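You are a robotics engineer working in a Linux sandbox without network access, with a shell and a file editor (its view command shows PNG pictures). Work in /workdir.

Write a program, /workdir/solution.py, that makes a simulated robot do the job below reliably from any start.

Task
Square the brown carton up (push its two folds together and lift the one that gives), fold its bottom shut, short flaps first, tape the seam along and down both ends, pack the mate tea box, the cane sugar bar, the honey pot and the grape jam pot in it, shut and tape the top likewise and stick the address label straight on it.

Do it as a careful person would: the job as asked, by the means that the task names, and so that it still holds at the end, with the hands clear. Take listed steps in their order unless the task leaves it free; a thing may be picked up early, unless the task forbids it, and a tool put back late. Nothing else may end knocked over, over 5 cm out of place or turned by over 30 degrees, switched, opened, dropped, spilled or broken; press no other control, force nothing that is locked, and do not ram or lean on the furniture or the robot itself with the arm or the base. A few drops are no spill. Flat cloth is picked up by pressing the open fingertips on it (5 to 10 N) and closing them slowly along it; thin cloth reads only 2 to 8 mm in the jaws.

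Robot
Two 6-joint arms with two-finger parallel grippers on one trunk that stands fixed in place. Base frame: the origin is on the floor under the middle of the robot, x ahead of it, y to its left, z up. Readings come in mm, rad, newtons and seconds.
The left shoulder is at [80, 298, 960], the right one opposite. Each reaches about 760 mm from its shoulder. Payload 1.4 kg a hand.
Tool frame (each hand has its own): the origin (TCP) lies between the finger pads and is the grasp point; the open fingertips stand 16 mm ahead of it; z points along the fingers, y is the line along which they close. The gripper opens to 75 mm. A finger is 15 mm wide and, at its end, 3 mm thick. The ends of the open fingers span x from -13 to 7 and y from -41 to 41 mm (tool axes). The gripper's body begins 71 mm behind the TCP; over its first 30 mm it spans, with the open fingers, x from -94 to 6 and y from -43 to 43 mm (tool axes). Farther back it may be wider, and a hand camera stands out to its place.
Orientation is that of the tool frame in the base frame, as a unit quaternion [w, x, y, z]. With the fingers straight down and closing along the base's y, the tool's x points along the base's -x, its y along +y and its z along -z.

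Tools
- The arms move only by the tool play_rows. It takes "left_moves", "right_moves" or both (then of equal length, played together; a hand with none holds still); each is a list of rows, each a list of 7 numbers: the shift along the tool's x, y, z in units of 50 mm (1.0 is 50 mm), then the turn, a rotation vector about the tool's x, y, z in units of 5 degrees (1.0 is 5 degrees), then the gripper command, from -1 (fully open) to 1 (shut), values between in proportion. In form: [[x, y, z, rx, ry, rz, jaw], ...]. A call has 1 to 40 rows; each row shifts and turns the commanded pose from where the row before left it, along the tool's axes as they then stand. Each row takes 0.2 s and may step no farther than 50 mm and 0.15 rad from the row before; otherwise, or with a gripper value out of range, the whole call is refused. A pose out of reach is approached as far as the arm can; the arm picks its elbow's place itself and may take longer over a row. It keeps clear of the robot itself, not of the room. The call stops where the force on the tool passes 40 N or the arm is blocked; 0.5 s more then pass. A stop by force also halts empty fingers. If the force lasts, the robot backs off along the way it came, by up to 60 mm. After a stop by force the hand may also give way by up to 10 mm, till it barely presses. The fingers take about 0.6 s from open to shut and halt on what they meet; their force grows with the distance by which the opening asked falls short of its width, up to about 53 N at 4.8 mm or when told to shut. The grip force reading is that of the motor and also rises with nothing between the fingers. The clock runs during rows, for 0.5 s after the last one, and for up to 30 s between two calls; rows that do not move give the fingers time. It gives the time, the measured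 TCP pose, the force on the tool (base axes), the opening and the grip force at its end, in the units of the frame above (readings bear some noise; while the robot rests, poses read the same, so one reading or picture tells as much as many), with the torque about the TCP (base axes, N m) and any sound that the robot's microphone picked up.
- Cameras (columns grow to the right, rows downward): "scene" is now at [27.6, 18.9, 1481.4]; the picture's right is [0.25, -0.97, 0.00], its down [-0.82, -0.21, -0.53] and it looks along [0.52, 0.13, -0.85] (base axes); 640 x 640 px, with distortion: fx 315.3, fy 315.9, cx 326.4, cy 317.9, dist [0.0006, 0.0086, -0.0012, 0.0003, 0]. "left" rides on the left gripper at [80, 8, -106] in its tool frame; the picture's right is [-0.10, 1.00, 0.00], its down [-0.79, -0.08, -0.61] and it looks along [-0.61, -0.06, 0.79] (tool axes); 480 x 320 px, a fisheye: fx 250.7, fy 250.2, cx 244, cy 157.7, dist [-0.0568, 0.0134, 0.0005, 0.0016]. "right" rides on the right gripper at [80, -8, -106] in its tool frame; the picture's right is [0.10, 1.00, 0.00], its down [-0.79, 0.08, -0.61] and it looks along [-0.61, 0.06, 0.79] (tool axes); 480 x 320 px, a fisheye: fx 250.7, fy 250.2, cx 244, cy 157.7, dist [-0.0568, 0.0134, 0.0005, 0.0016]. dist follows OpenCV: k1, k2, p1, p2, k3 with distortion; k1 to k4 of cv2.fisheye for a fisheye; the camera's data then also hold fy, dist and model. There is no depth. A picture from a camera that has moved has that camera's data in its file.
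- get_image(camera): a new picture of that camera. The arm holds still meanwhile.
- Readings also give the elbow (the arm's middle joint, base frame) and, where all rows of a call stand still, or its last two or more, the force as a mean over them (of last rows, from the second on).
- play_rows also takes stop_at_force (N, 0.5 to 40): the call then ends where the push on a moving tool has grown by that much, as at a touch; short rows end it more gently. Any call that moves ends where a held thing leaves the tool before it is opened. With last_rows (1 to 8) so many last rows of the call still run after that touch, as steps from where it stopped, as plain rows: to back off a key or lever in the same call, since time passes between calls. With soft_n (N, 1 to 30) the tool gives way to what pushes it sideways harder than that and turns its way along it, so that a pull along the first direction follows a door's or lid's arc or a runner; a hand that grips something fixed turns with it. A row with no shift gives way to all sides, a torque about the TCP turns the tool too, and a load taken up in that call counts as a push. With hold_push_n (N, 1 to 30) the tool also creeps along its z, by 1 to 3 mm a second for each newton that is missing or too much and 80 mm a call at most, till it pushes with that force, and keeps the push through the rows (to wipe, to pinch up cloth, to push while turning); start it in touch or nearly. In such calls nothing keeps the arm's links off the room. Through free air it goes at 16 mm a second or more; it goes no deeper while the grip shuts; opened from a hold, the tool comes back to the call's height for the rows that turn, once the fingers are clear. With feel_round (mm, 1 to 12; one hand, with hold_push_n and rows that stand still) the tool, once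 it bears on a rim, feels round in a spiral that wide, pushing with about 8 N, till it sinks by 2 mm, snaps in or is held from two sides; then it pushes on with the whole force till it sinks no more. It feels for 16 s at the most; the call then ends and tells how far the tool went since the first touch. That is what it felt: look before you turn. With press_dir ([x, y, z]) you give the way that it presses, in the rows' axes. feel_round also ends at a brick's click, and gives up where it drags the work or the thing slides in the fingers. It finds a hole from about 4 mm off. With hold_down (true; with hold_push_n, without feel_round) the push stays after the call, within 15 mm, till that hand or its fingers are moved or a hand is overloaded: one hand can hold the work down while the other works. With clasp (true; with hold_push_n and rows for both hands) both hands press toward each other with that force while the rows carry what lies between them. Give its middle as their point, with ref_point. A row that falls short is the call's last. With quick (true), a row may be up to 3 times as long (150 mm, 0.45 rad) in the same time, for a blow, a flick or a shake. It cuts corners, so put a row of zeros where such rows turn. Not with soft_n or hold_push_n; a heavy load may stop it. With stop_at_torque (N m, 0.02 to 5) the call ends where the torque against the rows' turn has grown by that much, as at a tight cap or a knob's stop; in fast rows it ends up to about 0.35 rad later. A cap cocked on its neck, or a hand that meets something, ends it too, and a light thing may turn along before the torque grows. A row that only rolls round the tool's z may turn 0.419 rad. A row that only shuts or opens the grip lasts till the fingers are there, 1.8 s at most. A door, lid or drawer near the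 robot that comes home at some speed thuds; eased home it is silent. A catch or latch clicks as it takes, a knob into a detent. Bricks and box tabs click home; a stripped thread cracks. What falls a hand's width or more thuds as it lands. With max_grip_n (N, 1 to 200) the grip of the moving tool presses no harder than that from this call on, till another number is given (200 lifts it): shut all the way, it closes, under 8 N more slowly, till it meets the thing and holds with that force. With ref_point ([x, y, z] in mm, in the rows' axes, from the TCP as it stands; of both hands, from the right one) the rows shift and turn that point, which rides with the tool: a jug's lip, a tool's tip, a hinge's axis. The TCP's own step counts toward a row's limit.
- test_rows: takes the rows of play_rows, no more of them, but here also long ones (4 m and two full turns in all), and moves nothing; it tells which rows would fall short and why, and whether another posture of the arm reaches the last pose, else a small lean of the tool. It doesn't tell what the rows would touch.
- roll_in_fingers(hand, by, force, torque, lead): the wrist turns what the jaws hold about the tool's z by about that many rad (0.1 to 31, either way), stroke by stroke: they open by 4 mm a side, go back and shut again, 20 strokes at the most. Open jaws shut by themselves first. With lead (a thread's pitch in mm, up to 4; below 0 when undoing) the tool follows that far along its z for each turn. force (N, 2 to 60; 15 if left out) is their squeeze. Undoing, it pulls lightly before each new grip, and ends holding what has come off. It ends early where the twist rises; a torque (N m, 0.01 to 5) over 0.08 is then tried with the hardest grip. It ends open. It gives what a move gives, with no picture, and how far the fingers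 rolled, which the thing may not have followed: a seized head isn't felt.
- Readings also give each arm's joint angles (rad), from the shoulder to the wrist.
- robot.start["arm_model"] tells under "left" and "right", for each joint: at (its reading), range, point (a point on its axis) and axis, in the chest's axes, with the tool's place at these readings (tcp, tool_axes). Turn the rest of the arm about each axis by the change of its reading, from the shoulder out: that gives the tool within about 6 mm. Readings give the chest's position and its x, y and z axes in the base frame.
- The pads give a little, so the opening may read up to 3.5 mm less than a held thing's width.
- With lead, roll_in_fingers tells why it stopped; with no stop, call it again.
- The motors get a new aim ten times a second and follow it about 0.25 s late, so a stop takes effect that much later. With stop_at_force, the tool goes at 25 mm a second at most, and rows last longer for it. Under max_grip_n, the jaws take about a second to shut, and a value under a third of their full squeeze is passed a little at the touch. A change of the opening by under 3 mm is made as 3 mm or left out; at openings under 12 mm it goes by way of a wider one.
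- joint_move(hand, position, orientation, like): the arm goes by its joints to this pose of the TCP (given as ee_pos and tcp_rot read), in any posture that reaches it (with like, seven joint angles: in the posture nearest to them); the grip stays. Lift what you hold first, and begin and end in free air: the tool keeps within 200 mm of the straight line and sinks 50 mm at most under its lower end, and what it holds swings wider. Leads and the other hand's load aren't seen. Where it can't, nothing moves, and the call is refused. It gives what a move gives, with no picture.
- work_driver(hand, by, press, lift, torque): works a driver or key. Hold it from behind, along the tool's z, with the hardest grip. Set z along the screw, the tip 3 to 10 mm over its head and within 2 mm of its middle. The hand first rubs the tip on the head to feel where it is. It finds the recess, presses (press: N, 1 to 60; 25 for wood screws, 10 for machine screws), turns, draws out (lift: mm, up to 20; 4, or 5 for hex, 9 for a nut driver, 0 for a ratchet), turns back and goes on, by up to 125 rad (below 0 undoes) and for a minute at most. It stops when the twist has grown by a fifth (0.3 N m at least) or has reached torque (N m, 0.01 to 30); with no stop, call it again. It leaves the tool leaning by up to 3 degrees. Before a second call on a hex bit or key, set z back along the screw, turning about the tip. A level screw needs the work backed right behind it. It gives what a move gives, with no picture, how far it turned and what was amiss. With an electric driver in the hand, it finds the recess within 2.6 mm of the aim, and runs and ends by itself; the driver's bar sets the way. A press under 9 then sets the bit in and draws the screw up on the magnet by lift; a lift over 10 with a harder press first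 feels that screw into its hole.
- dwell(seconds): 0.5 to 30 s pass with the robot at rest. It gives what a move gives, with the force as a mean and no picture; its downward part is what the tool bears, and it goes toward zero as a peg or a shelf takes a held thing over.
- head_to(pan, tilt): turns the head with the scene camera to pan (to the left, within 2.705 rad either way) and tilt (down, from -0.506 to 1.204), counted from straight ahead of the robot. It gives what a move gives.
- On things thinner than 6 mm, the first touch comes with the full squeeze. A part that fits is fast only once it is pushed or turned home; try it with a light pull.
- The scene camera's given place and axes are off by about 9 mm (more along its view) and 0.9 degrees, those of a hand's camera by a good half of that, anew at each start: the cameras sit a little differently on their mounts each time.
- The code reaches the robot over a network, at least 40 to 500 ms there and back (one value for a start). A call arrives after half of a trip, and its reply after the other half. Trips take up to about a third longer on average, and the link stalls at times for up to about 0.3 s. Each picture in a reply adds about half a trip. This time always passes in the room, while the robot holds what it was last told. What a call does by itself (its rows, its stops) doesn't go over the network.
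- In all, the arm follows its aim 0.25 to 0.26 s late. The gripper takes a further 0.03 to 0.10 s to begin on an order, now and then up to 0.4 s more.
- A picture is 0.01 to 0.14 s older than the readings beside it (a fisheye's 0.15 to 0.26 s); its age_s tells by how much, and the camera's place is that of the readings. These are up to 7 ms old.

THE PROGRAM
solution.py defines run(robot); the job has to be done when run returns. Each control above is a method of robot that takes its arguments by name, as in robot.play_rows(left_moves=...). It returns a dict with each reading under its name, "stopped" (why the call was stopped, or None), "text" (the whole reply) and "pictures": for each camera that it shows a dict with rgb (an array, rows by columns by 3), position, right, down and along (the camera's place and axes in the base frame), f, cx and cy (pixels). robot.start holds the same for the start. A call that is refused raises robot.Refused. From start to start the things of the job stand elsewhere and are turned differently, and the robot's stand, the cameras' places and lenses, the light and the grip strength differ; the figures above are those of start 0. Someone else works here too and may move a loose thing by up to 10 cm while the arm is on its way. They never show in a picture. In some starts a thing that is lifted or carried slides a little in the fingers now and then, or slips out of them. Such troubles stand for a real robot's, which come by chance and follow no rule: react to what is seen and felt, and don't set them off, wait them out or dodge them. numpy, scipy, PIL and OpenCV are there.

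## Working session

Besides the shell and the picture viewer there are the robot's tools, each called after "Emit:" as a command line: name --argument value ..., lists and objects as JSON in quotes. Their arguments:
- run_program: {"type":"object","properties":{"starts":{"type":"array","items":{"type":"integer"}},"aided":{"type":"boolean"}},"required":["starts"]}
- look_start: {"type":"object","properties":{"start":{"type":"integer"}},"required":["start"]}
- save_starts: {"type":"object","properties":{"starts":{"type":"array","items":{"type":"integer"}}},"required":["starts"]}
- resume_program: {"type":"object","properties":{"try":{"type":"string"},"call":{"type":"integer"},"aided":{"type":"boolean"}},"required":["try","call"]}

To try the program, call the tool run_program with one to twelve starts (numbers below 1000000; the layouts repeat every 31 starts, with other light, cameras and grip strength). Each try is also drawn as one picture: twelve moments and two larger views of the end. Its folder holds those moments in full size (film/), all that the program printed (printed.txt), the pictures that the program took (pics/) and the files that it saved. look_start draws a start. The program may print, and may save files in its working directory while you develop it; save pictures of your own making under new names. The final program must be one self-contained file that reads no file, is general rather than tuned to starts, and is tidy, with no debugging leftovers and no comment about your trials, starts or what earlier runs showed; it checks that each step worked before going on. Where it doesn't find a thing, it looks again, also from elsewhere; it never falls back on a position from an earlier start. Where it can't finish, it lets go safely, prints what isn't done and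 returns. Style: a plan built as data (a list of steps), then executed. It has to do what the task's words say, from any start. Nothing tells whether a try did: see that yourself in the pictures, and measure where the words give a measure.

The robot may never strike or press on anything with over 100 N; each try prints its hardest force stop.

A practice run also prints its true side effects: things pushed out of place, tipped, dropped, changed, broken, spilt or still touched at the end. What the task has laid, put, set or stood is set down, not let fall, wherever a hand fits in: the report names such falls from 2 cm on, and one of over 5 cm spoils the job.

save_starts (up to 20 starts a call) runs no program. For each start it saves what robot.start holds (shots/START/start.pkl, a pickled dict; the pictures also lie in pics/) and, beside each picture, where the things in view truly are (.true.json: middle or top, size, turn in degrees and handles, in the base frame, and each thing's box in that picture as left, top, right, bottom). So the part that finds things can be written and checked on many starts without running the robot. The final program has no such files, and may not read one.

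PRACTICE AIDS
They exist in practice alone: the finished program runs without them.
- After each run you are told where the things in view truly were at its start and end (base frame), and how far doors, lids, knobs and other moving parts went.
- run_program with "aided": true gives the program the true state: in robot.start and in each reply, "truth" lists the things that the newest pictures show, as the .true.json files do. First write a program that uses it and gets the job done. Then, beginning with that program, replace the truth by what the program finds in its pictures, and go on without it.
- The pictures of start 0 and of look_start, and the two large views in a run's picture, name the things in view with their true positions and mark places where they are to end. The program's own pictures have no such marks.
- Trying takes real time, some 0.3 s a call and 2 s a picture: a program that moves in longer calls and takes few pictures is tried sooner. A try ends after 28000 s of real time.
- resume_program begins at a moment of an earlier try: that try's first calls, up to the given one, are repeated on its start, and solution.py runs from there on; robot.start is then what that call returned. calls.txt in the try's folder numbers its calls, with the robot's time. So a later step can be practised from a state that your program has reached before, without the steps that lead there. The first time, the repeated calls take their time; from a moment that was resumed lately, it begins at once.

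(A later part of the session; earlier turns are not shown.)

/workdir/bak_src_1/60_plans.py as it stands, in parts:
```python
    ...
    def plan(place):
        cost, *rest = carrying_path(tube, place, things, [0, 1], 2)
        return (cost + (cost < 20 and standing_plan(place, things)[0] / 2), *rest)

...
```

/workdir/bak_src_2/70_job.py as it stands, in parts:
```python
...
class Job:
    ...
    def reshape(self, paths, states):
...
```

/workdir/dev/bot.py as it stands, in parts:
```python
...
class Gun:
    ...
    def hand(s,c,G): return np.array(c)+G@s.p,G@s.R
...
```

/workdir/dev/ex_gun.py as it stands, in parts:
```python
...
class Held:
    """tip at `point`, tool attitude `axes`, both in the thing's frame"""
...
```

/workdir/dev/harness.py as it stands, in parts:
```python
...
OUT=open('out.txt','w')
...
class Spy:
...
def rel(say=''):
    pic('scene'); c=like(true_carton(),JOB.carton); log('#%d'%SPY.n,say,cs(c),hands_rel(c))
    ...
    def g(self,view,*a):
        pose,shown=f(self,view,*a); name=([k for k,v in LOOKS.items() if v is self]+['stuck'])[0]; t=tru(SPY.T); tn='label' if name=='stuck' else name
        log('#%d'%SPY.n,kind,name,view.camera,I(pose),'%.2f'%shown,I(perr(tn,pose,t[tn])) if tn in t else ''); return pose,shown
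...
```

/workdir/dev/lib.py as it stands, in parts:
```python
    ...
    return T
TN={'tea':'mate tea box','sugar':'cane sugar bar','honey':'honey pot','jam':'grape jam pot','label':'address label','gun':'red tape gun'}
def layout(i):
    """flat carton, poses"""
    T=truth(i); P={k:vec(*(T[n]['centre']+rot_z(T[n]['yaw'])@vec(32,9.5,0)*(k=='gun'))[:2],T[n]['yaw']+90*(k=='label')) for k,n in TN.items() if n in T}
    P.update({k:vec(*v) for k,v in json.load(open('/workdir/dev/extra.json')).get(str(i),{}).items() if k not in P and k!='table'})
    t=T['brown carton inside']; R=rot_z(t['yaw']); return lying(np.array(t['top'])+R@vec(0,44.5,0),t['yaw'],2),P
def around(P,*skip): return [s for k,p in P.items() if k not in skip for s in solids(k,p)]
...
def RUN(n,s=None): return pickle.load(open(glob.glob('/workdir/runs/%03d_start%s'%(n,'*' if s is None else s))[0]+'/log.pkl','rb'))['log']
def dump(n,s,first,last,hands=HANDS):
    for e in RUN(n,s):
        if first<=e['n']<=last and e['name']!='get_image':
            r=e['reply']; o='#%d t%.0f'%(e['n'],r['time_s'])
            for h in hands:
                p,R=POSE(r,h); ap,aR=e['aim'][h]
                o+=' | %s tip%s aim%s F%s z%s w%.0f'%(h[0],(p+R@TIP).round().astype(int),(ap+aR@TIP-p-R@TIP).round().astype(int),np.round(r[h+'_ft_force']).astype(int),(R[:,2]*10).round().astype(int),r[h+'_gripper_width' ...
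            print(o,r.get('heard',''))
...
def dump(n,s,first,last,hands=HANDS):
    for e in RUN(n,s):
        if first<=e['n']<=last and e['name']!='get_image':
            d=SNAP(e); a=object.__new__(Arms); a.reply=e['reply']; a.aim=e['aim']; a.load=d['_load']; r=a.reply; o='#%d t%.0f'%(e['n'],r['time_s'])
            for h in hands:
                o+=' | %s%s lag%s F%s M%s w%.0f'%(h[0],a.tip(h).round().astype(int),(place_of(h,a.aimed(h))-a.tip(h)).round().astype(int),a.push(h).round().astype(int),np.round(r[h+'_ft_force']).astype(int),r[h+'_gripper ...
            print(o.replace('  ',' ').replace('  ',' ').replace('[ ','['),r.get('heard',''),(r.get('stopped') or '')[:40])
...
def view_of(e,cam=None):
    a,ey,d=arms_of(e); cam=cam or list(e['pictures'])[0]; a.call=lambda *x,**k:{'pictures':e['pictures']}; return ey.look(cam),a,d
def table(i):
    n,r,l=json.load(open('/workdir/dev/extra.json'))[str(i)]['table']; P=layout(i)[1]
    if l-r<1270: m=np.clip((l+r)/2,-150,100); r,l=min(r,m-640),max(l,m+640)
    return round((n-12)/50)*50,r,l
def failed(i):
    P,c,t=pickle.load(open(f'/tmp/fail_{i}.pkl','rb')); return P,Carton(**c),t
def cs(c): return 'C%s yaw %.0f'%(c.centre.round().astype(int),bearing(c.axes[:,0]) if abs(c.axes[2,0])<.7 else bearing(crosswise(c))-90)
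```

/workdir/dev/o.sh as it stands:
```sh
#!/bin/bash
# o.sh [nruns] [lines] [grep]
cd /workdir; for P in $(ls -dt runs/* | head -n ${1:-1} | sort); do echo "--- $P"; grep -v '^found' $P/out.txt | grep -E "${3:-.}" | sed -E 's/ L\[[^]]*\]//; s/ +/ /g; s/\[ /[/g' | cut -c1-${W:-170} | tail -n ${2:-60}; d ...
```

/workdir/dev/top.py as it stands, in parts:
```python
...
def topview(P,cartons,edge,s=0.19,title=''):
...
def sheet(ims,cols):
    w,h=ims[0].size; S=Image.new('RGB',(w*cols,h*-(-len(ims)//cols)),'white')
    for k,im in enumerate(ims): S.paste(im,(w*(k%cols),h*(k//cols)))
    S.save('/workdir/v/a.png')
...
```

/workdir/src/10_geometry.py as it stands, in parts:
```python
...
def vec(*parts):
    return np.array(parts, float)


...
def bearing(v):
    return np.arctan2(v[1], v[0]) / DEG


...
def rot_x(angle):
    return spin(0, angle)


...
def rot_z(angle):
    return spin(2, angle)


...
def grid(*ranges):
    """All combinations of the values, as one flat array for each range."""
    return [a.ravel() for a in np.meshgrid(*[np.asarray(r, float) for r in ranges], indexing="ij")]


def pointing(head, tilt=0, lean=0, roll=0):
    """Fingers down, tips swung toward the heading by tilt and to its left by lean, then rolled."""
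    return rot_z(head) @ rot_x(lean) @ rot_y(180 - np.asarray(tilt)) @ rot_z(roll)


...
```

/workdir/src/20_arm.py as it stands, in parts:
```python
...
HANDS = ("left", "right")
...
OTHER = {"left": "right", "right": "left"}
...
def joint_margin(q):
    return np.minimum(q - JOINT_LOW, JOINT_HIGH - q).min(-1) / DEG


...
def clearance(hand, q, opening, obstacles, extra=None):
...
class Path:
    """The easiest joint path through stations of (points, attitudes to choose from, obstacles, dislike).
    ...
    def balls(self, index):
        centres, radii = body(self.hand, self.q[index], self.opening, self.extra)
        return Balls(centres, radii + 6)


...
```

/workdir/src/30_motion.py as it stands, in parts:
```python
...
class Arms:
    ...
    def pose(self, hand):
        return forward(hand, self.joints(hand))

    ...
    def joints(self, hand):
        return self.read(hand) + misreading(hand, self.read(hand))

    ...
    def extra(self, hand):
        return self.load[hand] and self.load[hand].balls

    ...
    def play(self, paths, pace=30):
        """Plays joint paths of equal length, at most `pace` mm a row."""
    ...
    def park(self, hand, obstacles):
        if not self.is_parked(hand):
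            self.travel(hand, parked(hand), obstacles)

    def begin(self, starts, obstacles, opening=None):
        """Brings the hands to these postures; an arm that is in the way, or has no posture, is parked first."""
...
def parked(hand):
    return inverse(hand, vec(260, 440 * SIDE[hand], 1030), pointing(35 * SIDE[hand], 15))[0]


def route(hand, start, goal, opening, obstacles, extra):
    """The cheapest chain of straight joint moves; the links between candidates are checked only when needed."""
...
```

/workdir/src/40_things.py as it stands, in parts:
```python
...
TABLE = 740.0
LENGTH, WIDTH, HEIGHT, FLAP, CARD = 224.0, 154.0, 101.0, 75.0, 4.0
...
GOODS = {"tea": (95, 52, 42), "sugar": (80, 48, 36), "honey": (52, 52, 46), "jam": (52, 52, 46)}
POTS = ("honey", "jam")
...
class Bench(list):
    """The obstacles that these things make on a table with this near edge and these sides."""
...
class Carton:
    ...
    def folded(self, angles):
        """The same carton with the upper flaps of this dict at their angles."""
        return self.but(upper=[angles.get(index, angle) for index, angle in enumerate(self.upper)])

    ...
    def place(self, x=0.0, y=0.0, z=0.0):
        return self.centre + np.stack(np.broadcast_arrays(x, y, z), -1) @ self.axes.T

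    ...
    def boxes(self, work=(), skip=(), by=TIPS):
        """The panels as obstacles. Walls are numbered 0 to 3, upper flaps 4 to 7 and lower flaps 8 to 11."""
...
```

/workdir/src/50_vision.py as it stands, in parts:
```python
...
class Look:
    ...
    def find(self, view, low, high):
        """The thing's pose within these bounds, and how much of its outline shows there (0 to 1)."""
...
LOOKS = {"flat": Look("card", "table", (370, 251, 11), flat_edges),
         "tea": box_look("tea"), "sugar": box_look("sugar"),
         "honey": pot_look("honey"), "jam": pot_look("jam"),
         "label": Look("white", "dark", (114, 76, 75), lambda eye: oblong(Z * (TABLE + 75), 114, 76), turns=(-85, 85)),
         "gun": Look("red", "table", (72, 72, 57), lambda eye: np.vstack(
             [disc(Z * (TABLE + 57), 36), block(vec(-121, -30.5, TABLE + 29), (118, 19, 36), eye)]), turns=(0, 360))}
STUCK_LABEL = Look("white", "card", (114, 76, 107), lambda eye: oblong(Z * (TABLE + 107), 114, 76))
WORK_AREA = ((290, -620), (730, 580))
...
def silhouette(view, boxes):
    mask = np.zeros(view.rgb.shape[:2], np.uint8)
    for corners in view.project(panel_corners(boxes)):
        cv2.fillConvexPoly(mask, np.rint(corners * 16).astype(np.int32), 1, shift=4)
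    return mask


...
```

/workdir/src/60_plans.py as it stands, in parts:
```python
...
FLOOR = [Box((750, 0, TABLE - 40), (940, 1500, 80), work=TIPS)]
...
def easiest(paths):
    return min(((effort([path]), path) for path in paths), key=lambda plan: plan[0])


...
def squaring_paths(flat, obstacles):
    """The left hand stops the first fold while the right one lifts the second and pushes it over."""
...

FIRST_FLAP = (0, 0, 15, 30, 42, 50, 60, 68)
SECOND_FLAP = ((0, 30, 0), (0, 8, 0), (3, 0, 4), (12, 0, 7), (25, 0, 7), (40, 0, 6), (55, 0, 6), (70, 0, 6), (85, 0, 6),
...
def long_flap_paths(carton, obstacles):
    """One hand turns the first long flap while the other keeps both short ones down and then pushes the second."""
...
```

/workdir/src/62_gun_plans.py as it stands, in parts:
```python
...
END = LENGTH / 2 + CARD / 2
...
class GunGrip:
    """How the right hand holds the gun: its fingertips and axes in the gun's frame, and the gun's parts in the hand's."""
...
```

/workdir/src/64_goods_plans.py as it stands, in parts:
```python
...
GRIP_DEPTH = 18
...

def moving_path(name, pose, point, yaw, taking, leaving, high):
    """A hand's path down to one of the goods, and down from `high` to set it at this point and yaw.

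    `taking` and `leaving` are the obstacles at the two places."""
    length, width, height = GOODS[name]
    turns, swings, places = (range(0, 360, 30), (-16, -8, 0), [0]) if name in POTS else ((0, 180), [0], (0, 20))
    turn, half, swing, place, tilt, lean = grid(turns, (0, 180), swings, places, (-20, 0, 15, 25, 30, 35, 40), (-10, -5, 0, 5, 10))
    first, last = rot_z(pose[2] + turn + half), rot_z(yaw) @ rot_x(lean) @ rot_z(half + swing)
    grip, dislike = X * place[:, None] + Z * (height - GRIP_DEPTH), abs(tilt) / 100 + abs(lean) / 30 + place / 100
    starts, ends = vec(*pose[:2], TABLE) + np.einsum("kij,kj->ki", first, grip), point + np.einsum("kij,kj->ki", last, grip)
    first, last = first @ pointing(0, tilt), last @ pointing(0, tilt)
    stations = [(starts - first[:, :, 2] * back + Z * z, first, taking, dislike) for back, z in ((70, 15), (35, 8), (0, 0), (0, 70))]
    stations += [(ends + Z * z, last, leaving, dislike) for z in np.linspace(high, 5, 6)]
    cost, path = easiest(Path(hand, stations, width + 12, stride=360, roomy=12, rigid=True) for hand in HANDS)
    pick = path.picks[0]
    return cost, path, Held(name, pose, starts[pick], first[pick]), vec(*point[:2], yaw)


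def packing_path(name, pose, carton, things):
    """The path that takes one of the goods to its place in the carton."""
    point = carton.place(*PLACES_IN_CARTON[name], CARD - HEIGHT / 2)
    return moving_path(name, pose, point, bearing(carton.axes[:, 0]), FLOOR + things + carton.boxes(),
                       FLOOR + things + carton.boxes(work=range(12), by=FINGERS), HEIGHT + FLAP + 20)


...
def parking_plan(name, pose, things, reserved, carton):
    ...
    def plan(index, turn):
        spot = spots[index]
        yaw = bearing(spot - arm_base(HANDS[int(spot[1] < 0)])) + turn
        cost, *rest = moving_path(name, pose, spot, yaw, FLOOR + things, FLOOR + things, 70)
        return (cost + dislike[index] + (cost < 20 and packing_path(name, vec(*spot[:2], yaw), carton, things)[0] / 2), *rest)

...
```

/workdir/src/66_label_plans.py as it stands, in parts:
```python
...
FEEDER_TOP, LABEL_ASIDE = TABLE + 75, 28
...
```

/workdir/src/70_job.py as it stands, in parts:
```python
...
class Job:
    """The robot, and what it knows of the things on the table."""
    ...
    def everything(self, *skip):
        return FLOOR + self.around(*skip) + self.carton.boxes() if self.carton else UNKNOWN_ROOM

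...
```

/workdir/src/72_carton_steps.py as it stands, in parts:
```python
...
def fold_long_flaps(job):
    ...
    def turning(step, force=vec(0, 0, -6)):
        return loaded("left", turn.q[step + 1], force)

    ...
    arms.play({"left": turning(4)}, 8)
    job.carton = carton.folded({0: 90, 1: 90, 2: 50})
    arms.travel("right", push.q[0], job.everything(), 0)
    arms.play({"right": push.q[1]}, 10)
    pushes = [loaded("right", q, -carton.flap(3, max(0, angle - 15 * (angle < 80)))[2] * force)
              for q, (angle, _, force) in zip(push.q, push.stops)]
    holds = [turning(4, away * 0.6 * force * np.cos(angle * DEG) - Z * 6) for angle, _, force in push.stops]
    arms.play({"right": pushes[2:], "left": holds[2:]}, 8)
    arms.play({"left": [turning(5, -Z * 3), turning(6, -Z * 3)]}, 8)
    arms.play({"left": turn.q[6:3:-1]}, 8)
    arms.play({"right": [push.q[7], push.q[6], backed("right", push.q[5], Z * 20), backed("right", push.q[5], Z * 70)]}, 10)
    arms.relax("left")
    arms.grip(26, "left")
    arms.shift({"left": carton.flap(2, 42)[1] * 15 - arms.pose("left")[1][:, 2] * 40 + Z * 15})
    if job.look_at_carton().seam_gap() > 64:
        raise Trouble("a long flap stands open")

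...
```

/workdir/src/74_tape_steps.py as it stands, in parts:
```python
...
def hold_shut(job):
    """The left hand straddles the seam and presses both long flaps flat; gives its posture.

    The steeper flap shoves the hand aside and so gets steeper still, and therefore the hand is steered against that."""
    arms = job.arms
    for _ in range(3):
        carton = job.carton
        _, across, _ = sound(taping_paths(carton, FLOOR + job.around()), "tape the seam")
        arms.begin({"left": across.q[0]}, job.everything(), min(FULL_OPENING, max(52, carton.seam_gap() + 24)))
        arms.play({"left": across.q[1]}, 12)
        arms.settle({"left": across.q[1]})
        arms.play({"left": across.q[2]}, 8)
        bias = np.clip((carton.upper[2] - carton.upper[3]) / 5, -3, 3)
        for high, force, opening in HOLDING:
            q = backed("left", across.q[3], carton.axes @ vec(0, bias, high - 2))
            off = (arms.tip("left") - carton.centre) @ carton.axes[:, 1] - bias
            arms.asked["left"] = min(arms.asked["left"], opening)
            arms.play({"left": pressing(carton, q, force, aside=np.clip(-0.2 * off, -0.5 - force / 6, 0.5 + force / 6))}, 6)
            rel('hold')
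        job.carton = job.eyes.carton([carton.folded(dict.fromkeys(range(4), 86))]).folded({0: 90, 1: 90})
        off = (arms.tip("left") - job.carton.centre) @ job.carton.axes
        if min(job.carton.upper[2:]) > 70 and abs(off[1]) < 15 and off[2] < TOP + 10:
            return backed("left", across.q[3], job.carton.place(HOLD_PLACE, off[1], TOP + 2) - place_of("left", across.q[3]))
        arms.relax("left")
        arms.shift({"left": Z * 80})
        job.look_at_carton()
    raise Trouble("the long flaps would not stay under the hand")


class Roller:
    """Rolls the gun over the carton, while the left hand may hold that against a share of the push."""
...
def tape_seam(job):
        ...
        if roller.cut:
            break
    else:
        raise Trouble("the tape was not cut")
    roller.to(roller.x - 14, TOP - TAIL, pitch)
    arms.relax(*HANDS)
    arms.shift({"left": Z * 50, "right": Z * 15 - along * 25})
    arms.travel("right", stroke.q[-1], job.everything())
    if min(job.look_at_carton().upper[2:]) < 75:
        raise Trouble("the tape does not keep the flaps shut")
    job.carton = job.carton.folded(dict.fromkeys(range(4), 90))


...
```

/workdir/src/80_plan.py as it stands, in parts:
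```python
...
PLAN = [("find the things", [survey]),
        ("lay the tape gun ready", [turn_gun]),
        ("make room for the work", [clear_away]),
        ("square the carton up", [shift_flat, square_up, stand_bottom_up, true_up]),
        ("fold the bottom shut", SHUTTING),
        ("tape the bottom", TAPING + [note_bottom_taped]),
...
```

```bash
cd /workdir; W=230 dev/o.sh 1 80
```

```text
--- runs/102_start1
#215 hold C[450 5 866] yaw -24 up [0 0 57] corner 90 U[87 87 37 52] l[-79 6 104] F[2 -1 -3] w75
#217 hold C[449 4 866] yaw -24 up [0 0 57] corner 90 U[87 87 41 52] l[-79 8 94] F[1 0 -3] w75
#219 hold C[449 3 866] yaw -24 up [0 0 57] corner 90 U[88 88 46 60] l[-78 10 87] F[2 -1 -5] w72
#221 hold C[448 1 866] yaw -24 up [0 0 57] corner 90 U[88 89 53 71] l[-77 16 78] F[2 -1 -7] w64
#223 hold C[447 0 866] yaw -23 up [0 0 57] corner 90 U[89 89 62 78] l[-78 16 71] F[3 -2 -12] w57
#225 hold C[447 -1 866] yaw -23 up [0 0 57] corner 89 U[90 90 82 87] l[-77 16 60] F[3 -1 -14] w52
#227 hold C[447 -1 866] yaw -23 up [0 0 57] corner 89 U[90 90 89 90] l[-77 16 56] F[3 -1 -14] w52
#228 LOOK 204/0.97 C[445 1 868] yaw -24 up [0 0 57] corner 89 U[38 92 83 81] ERR [-2 2 1] -1 -0 [-52 2 -5 -9] l[-75 14 55] F[3 -1 -14] w52
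#230 GRIP 0.63 [0.8 -0. 2.8] [0. 0.7 -0.2]
#232 roll [122 6 86] [124 0 4] [-1 0 0] 
#233 roll [124 6 86] [121 0 5] [-3 0 0] rip lag43
#234 roll [121 6 86] [117 0 5] [-6 0 0] lag29
#235 roll [117 18 86] [117 0 16] [-6 -1 1] rip lag29
#236 roll [117 30 86] [117 0 27] [-6 -1 1] lag29
#237 roll [117 42 86] [117 0 40] [-6 -1 1] rip lag29
#238 roll [117 56 86] [121 0 55] [-2 0 0] lag51
#239 roll [112 70 83] [105 3 69] [0 -1 -1] lag54
#240 roll [96 64 80] [88 4 68] [0 0 -2] lag55
#241 roll [94 62 80] [91 3 67] [0 0 -4] rip lag57
#242 roll [92 67 80] [86 1 64] [-1 -1 -9] lag54
#243 roll [75 64 80] [73 0 65] [-1 0 -10] lag54
#244 roll [52 65 80] [53 0 65] [-1 -1 -9] rip lag54
#245 roll [30 65 80] [32 0 66] [-1 0 -9] rip lag54
#249 roll [5 66 67] [2 1 64] [-1 -1 -9] rip 
#250 roll [-20 64 58] [-21 0 64] [-1 -1 -9] rip 
#251 roll [-45 64 49] [-44 0 64] [-2 -1 -9] rip, rip 
#252 roll [-70 64 44] [-68 -3 64] [-2 -2 -8] rip 
#255 roll [-100 64 38] [-102 -2 64] [0 0 -6] rip, rip lag59
#256 roll [-118 66 35] [-127 3 59] [0 -1 0] lag59
#257 roll [-132 55 35] [-141 6 60] [1 1 -1] lag59
#258 roll [-124 38 35] [-128 -1 36] [1 1 -1] lag62
#259 roll [-128 38 35] [-125 -4 35] [3 -1 0] rip lag73
#260 roll [-125 28 35] [-123 -3 28] [7 1 -2] lag79
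#261 roll [-123 17 35] [-123 -2 17] [8 2 -2] lag79
#262 roll [-123 6 35] [-123 -3 9] [8 2 -2] rip lag79
#263 roll [-123 6 43] [-122 -2 2] [6 0 -1] lag79
#264 roll [-122 6 49] [-121 -4 2] [6 0 -2] snap lag79
#265 roll [-135 6 49] [-134 1 8] [-1 -2 1] lag62
#271 LOOK 263/0.96 C[448 -1 868] yaw -23 up [0 0 57] corner 89 U[39 78 84 83] ERR [1 2 1] -1 0 [-51 -12 -7 -7] 
== #271 tape_seam done t=537 cpu 17
FINISHED
```

```bash
cd /workdir; cat dev/z.py | head -30; ls runs/102_start1/film runs/102_start1/pics | head -50
```

```text
"""z.py cols half width  run_start:n,n,n ... : scene crops round the carton"""
from vis import *
import sys
ims=[]; cols,half,width=map(int,sys.argv[1:4])
for a in sys.argv[4:]:
    r,ns=a.split(':'); n,s=r.split('_'); L=RUN(int(n),s)
    for k in map(int,ns.split(',')):
        e=[e for e in L if e['pictures'] and e['n']<=k][-1]; cam=list(e['pictures'])[0]; v=View(e['pictures'][cam]); im=v.rgb
        if cam=='scene':
            d=SNAP(e); u=v.project(d['carton'].centre+Z*30).astype(int); im=im[max(0,u[1]-half):u[1]+half,max(0,u[0]-half):u[0]+half]
        im=cv2.resize(np.ascontiguousarray(im),None,fx=width/im.shape[1],fy=width/im.shape[1],interpolation=cv2.INTER_CUBIC); cv2.putText(im,'%s #%d'%(r,e['n']),(3,14),0,.5,(255,255,0),1); ims.append(im)
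mont(ims,cols)
runs/102_start1/film:
00_417s.png
01_431s.png
02_436s.png
03_439s.png
04_441s.png
05_444s.png
06_447s.png
07_455s.png
08_480s.png
09_506s.png
10_537s.png
11_537s.png

runs/102_start1/pics:
256_scene.json
256_scene.png
258_scene.json
258_scene.png
260_scene.json
260_scene.png
262_scene.json
262_scene.png
264_scene.json
264_scene.png
266_scene.json
266_scene.png
268_scene.json
268_scene.png
269_scene.json
269_scene.png
271_scene.json
271_scene.png
315_scene.json
315_scene.png
```

View /workdir/runs/102_start1/film.png

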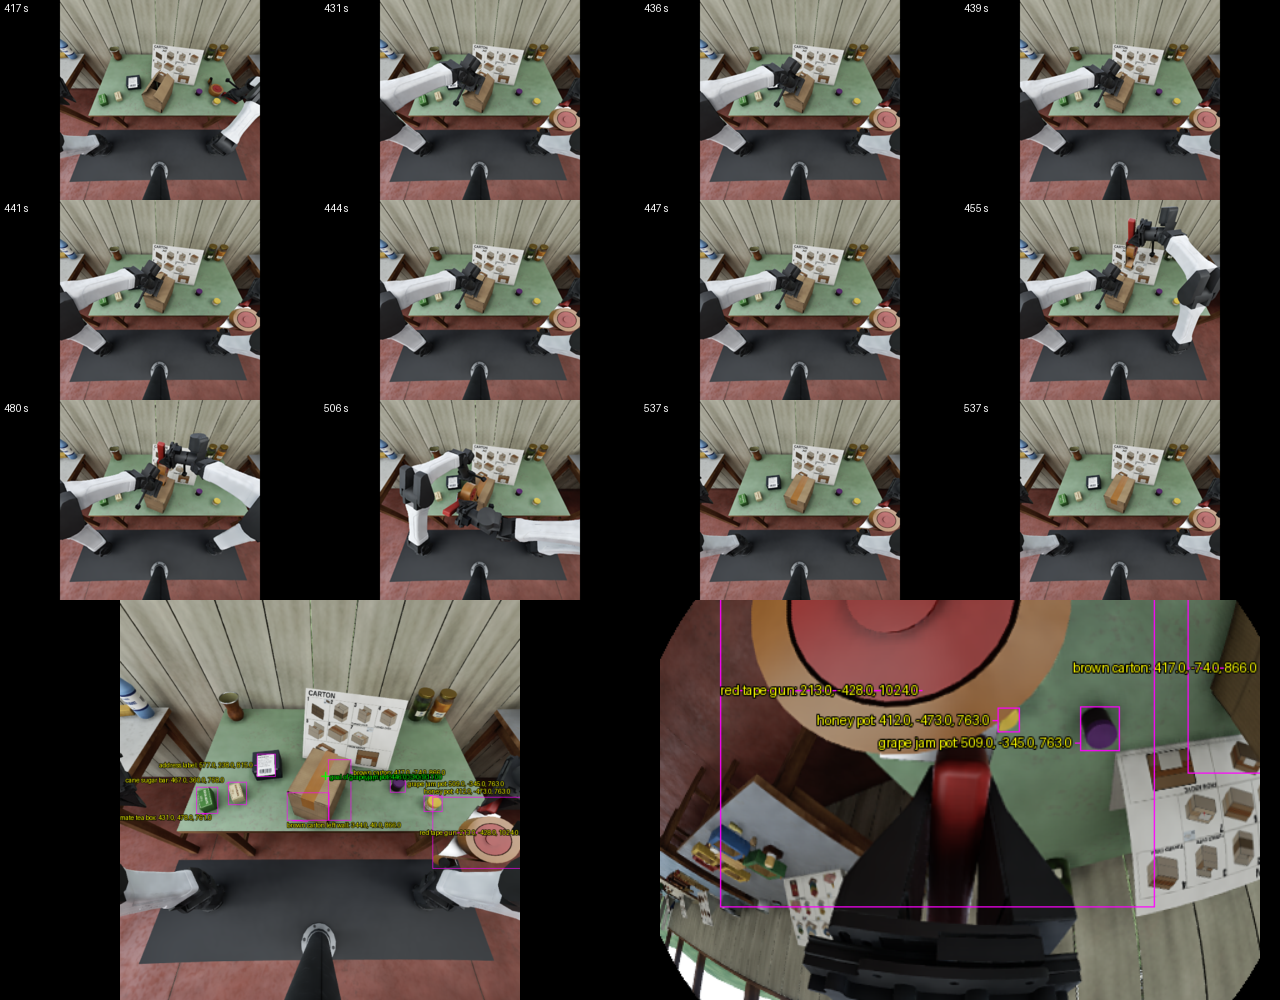

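```bash
cd /workdir; python3 - <<'E'
def sub(f,a,b,n=1):
    s=open('src/'+f).read(); assert s.count(a)>=1,(f,a); open('src/'+f,'w').write(s.replace(a,b,n))
sub('74_tape_steps.py',"            rel('hold')\n","")
sub('74_tape_steps.py',"abs(off[1]) < 15 and","abs(off[1]) < 19 and")
sub('74_tape_steps.py',"upper[2:]) < 75:","upper[2:]) < 68:")
sub('60_plans.py',"FIRST_FLAP = (0, 0, 15, 30, 42, 50, 60, 68)","FIRST_FLAP = (0, 0, 15, 30, 42, 50, 63, 75)")
sub('72_carton_steps.py',"turning(6, -Z * 3)]","turning(6, -Z * 5)]")
E
cat > dev/dry.py <<'EOF'
import lib
from lib import *
import sys,traceback,os
from multiprocessing import Pool
from top import topview,sheet
G=vars(lib); OUT=[]; W={'w':2.5}
G['loaded']=lambda hand,q,*a,**k:q+1e-4
_sound=sound
def snd(plan,what): OUT.append('%s:%.0f'%(''.join(w[:4] for w in what.split() if w!='the')[:9],plan[0])); return _sound(plan,what)
G['sound']=snd
class DA(Arms):
    def __init__(s):
        s.aim={h:parked(h) for h in HANDS}; s.asked=dict.fromkeys(HANDS,75); s.load=dict.fromkeys(HANDS); s.adrift=dict.fromkeys(HANDS,False); s.reply={'stopped':None}; s.n=0; s.heard=''
    def call(s,*a,**k): s.n+=1; return s.reply
    def read(s,h): return s.aim[h]
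    def opening(s,h): return s.asked[h] or W['w']
    def travel(s,hand,goal,obs,opening=None,pace=45,trailing=None):
        ex=s.extra(hand) if trailing is None else trailing
        q0=s.joints(hand); o=obs+[s.balls(OTHER[hand])]; w=max(s.opening(hand),s.asked[hand] if opening is None else opening)
        r=np.vstack([q0,route(hand,q0,goal,w,o,ex)]); g=clearance(hand,np.linspace(r[:-1],r[1:],12).reshape(-1,6),w,o,ex); e=clearance(hand,r[[0,-1]],w,o,ex)
        if g.min()<min(3,e.min()-3) or e.min()<-3: OUT.append('ROUTE(%s %s %.0f %.0f %.0f)'%(CUR[0],hand[0],e[0],g.min(),e[1]))
        if opening is not None: s.asked[hand]=opening
        s.play({hand:r[1:]},pace)
class DE:
    def carton(s,g): return g[0]
CUR=['']
Job.locate=lambda s,n:(s.park(),s.poses[n])[1]
Job.confirm=lambda *a:None
GunGrip.is_held=Held.is_held=lambda *a:True
def sq(job):
    paths,states=snd(squaring_paths(job.carton,job.around()),'square'); job.arms.begin({h:p.q[0] for h,p in paths.items()},job.everything(),0); job.carton=states[-1]
G['sight_gun']=lambda job,q:job.arms.travel('right',q,job.everything())
G['find_label_on_carton']=lambda job:(setattr(job,'label_on',vec(*job.carton.place(0,LABEL_ASIDE)[:2],bearing(job.carton.axes[:,0]))),job.label_on)[1]
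_to=Roller.to
def to(s,x,z,pitch,push=vec(0,0,0)):
    s.arms.heard='snap' if x<-END and pitch>44 and z<10 else 'rip'; _to(s,x,z,pitch,push)
Roller.to=to
def f(i):
    OUT.clear(); j=Job(DA(),DE()); j.carton,j.poses=layout(i); j.table=table(i); t=time.time(); cs=[j.carton]; P=None
    try:
        for what,steps in PLAN[1:STOP]:
            for st in steps:
                n=CUR[0]=getattr(st,'__name__','pack'); (sq if n=='square_up' else st)(j)
                if n=='clear_away': P=dict(j.poses)
                if n in('shift_flat','true_up','set_on_bottom'): cs.append(j.carton)
    except Trouble as e: pickle.dump((j.poses,vars(j.carton),j.table),open(f'/tmp/fail_{i}.pkl','wb')); OUT.append('FAIL '+n+' '+str(e))
    except Exception: OUT.append(traceback.format_exc()[-600:])
    o=[x for x in OUT if VERB or not (x.split(':')[-1].isdigit() and int(x.split(':')[-1])<6)]
    return '%2d n%d t%.0f '%(i,j.arms.n,time.time()-t)+' '.join(o),topview(P or j.poses,cs,j.table[0],title=str(i))
STOP=int(os.environ.get('STOP',99)); VERB=os.environ.get('V')
if __name__=='__main__':
    ims=[]
    with Pool(2) as p:
        for o,im in p.imap(f,[int(a) for a in sys.argv[1:]] or range(31)): print(o,flush=True); ims.append(im)
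    sheet(ims,5)
EOF
cd dev; V=1 OMP_NUM_THREADS=1 python3 dry.py 0 6 28 2
```

```text
 0 n319 t185 turntapeg:1 taketapeg:0 movehone:1 movehone:1 movehone:1 movejam:2 movejam:2 movejam:2 squa:1 stancartu:3 foldflap:3 truecartu:3 foldshorf:4 foldlongf:4 tapecart:4 slidcart:1 taketapeg:0 tapeseam:4 tapeseam:4 turncarto:2 setcarton:1 slidcart:0 movetea:2 movetea:2 movetea:2 slidcart:0 movesuga:2 movesuga:2 movesuga:2 slidcart:0 movehone:2 movehone:2 movehone:2 slidcart:0 movejam:1 movejam:1 movejam:1 slidcart:0 foldshorf:2 foldlongf:63 FAIL fold_long_flaps there is no room or reach to fold the long flaps
 6 n246 t109 turntapeg:1 taketapeg:0 movetea:2 movetea:2 movetea:2 movehone:1 movehone:1 movehone:1 movejam:2 movejam:2 movejam:2 squa:1 stancartu:3 foldflap:3 truecartu:3 foldshorf:4 foldlongf:4 tapecart:4 slidcart:1 taketapeg:0 tapeseam:4 tapeseam:4 turncarto:2 setcarton:1 slidcart:0 movetea:2 movetea:2 movetea:2 slidcart:0 movesuga:73 FAIL pack there is no room or reach to move the sugar
28 n258 t78 turntapeg:1 taketapeg:0 movetea:2 movetea:2 movetea:2 movehone:2 movehone:2 movehone:2 squa:1 stancartu:1 foldflap:3 truecartu:5 foldshorf:4 foldlongf:4 tapecart:5 slidcart:1 taketapeg:0 tapeseam:5 tapeseam:5 turncarto:2 setcarton:1 slidcart:0 movetea:2 movetea:2 movetea:2 movesuga:2 movesuga:2 movesuga:2 movehone:3 movehone:3 movehone:3 movejam:241 FAIL pack there is no room or reach to move the jam
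 2 n334 t188 turntapeg:1 taketapeg:0 movetea:1 movetea:1 movetea:1 movehone:1 movehone:1 movehone:1 movejam:1 movejam:1 movejam:1 squa:2 stancartu:2 foldflap:3 truecartu:3 foldshorf:4 foldlongf:4 tapecart:4 slidcart:1 taketapeg:0 tapeseam:4 tapeseam:4 turncarto:4 setcarton:1 slidcart:0 movetea:2 movetea:2 movetea:2 slidcart:0 movesuga:2 movesuga:2 movesuga:2 slidcart:0 movehone:2 movehone:2 movehone:2 slidcart:0 movejam:1 movejam:1 movejam:1 slidcart:0 foldshorf:2 foldlongf:63 FAIL fold_long_flaps there is no room or reach to fold the long flaps
```

```bash
cd /workdir; grep -hE '^#[0-9]+ (42|50|68) ' runs/096_start*/out.txt runs/092*/out.txt | sed -E 's/ L\[[^]]*\]//; s/ +/ /g' | cut -c1-200; cd dev; python3 - <<'E'
from lib import *
P,c,t=failed(0); things=Bench(P,*t)
import lib
for last in (68,70,72,75):
    lib.FIRST_FLAP=(0, 0, 15, 30, 42, 50, 61, last); G=vars(lib)
    e,b,tu,pu=lib.long_flap_paths(c,FLOOR+things); print(last,round(e,1),[round(p.strain,1) for p in (b,tu,pu)],joint_margin(tu.q).round(),tu.picks[0],[clearance('left',tu.q[-1],6,[o]).round().item() for o in c.folded({0:90,1:90,2:last,3:90}).boxes(skip=[6])[:7]])
E
```

```text
#170 42 C[450 -10 866] yaw -63 up [ 0 0 57] corner 88 U[121 111 41 -2] l[445 93 955] F[ 3 -1 -7] r[407 39 900] F[-1 0 -2] 
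#173 50 C[451 -9 866] yaw -63 up [ 0 0 57] corner 87 U[89 85 49 -2] l[441 91 949] F[ 2 0 -5] r[ 395 33 1012] F[0 0 0] 
#178 68 C[457 -8 866] yaw -62 up [ 0 0 57] corner 90 U[90 90 67 90] l[435 90 934] F[-4 2 0] r[439 -11 923] F[-2 -1 -6] 
#145 42 C[463 -5 868] yaw -57 up [-1 1 57] corner 87 U[117 109 27 -12] l[456 101 962] F[ 11 -7 -11] r[407 39 902] F[ 0 -1 -2] 
#148 50 C[459 -18 866] yaw -61 up [ 0 0 57] corner 92 U[85 89 48 -1] l[442 87 948] F[ 5 -1 -7] r[ 399 32 1013] F[0 0 0] 
#153 68 C[461 -12 866] yaw -61 up [ 0 0 57] corner 92 U[90 89 67 87] l[436 86 934] F[ 0 1 -2] r[438 -7 925] F[ 0 -1 -7] 
#176 42 C[446 -15 866] yaw -61 up [ 0 0 57] corner 87 U[119 109 42 -2] l[435 87 954] F[ 6 -3 -9] r[402 35 902] F[-1 -1 -1] 
#179 50 C[447 -16 866] yaw -61 up [ 0 0 57] corner 87 U[89 85 50 -1] l[431 84 949] F[ 5 -2 -8] r[ 389 28 1014] F[ 0 -1 1] 
#184 68 C[450 -20 866] yaw -60 up [ 0 0 57] corner 90 U[90 90 68 87] l[425 80 935] F[ 2 0 -2] r[437 -15 927] F[-1 0 -7] 
#455 42 C[472 -17 793] yaw -63 up [ 0 0 57] corner 90 U[113 105 42 -2] l[464 89 879] F[ 2 -2 -7] r[423 34 830] F[ 0 0 -2] 
#458 50 C[470 -18 793] yaw -64 up [ 0 0 57] corner 90 U[87 87 50 -2] l[459 86 872] F[ 1 -1 -6] r[410 28 939] F[1 0 0] 
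#463 68 C[469 -18 792] yaw -65 up [ 0 0 57] corner 90 U[89 89 67 85] l[451 82 858] F[ 0 0 -2] r[453 -17 853] F[ 0 -1 -7] 
68 1.0 [np.float64(0.0), np.float64(0.2), np.float64(0.0)] [39. 40. 47. 51. 41. 36. 22. 10.] 5 [64.0, 9.0, 42.0, 27.0, 64.0, 11.0, 15.0]
70 1.4 [np.float64(0.0), np.float64(0.5), np.float64(0.0)] [43. 44. 52. 52. 41. 35. 25.  7.] 0 [54.0, 8.0, 43.0, 24.0, 54.0, 10.0, 12.0]
72 2.5 [np.float64(0.0), np.float64(1.5), np.float64(0.0)] [43. 44. 52. 52. 41. 35. 25.  4.] 0 [48.0, 6.0, 43.0, 20.0, 48.0, 9.0, 10.0]
75 63.3 [np.float64(0.0), np.float64(45.6), np.float64(0.0)] [ 4. -0.  1.  4.  7. 10. 14. -0.] 2 [76.0, 3.0, 43.0, 56.0, 76.0, 6.0, 12.0]
```

```bash
cd /workdir; sed -i 's/^FIRST_FLAP = .*/FIRST_FLAP = (0, 0, 15, 30, 42, 50, 60, 68)/' src/60_plans.py; sed -i 's/turning(6, -Z \* 5)\]/turning(6, -Z * 3)]/' src/72_carton_steps.py; cd dev; python3 - <<'E'
from lib import *
from top import topview,sheet
ims=[]
for i,name in ((6,'sugar'),(28,'jam')):
    P,c,t=failed(i); c0,P0=layout(i); print(i,t,{k:v.round() for k,v in P.items()},cs(c)); ims+=[topview(P0,[c0],t[0],title=str(i)),topview(P,[c],t[0],title=str(i))]
sheet(ims,2)
E
cat top.py | tail -n 8
```

```text
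6 (350, np.float64(-622.0), np.float64(658.0)) {'sugar': array([571., 371., -83.]), 'honey': array([ 480., -337.,   -5.]), 'jam': array([ 580., -337.,   -4.]), 'label': array([695., 328.,   1.]), 'gun': array([ 520., -500.,   40.]), 'leaflet': array([911.,  -5.,  -1.])} C[475 -15 792] yaw -76
28 (400, -612.0, 688.0) {'jam': array([ 736., -232.,  -34.]), 'label': array([717., 323.,  33.]), 'gun': array([ 520., -500.,   40.]), 'leaflet': array([910., -21., -13.])} C[490   5 792] yaw -76
    w,h=ims[0].size; S=Image.new('RGB',(w*cols,h*-(-len(ims)//cols)),'white')
    for k,im in enumerate(ims): S.paste(im,(w*(k%cols),h*(k//cols)))
    S.save('/workdir/v/a.png')
if __name__=='__main__':
    ims=[]
    for i in range(31):
        flat,P=layout(i); ims.append(topview(P,[flat],EDGE[i],title=str(i)))
    sheet(ims,5)
```

```bash
cd /workdir; python3 - <<'E'
s=open('src/64_goods_plans.py').read(); a=s.index('def moving_path'); b=s.index('def packing_path')
s=s[:a]+'''def moving_path(name, pose, point, yaw, taking, leaving, high, tilts, leans):
    """A hand's path down to one of the goods, and down from `high` to set it at this point and yaw.

    `taking` and `leaving` are the obstacles at the two places. A box may be taken askew, as it lines up with the pads."""
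    length, width, height = GOODS[name]
    grips = (range(0, 360, 30), (-16, -8, 0), [0], [0]) if name in POTS else ((0, 180), [0], (0, 20), range(-18, 19, 9))
    turn, swing, place, askew, half, tilt, lean = grid(*grips, (0, 180), tilts, leans)
    first, last = rot_z(pose[2] + turn + half), rot_z(yaw) @ rot_x(lean) @ rot_z(half + swing)
    grip, dislike = X * place[:, None] + Z * (height - GRIP_DEPTH), abs(tilt) / 100 + abs(lean) / 30 + place / 100 + abs(askew) / 12
    starts, ends = vec(*pose[:2], TABLE) + np.einsum("kij,kj->ki", first, grip), point + np.einsum("kij,kj->ki", last, grip)
    square, first, last = first @ pointing(0, tilt), first @ pointing(0, tilt, askew), last @ pointing(0, tilt)
    stations = [(starts - first[:, :, 2] * back + Z * z, first, taking, dislike) for back, z in ((70, 15), (35, 8), (0, 0), (0, 70))]
    stations += [(ends + Z * z, last, leaving, dislike) for z in np.linspace(high, 5, 6)]
    cost, path = easiest(Path(hand, stations, width + 12, stride=360, roomy=12, rigid=True) for hand in HANDS)
    pick = path.picks[0]
    return cost, path, Held(name, pose, starts[pick], square[pick]), vec(*point[:2], yaw)


'''+s[b:]
s=s.replace('HEIGHT + FLAP + 20)','HEIGHT + FLAP + 20,\n                       (-20, 0, 15, 25, 30, 35, 40), range(-10, 11, 5))')
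s=s.replace('FLOOR + things, FLOOR + things, 70)','FLOOR + things, FLOOR + things, 70, range(-30, 71, 10), [0])')
open('src/64_goods_plans.py','w').write(s)
E
cd dev; (OMP_NUM_THREADS=1 python3 dry.py 6 28 2 0 > /tmp/dry.txt 2>&1; cat /tmp/dry.txt)
```

```text
 6 n418 t69 
28 n427 t49 
 2 n403 t70 ROUTE(stick_label l -4 -4 49)
 0 n403 t63 
```

```bash
cd /workdir/dev; cat > /tmp/t1.py <<'E'
import sys; sys.path.insert(0,'/workdir/dev')
from lib import *
for r in (93,94,95):
    L=RUN(r); P=[e for e in L if e['pictures'] and 'scene' in e['pictures']]
    for e in (P[0],P[-2],P[-1]):
        v,a,d=view_of(e); c=d['carton']; t=e['T']['address label']
        p,s=STUCK_LABEL.find(v,c.centre[:2]-90,c.centre[:2]+90); print(r,e['n'],'stuck',p,round(s,2),t['centre'],t['yaw']+90,t.get('tilt'),end=' ')
        p,s=LOOKS['label'].find(v,*WORK_AREA); print('free',p,round(s,2))
        v.tones[cv2.dilate(silhouette(v, c.boxes()), np.ones((7, 7))) > 0] = np.nan
        if e is P[-1]: print([(n,*map(lambda x:np.round(x,2),LOOKS[n].find(v,*WORK_AREA))) for n in LOOKS])
E
OMP_NUM_THREADS=1 python3 /tmp/t1.py
```

```text
Traceback (most recent call last):
  File "/tmp/t1.py", line 5, in <module>
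    for e in (P[0],P[-2],P[-1]):
              ~^^^
IndexError: list index out of range
```

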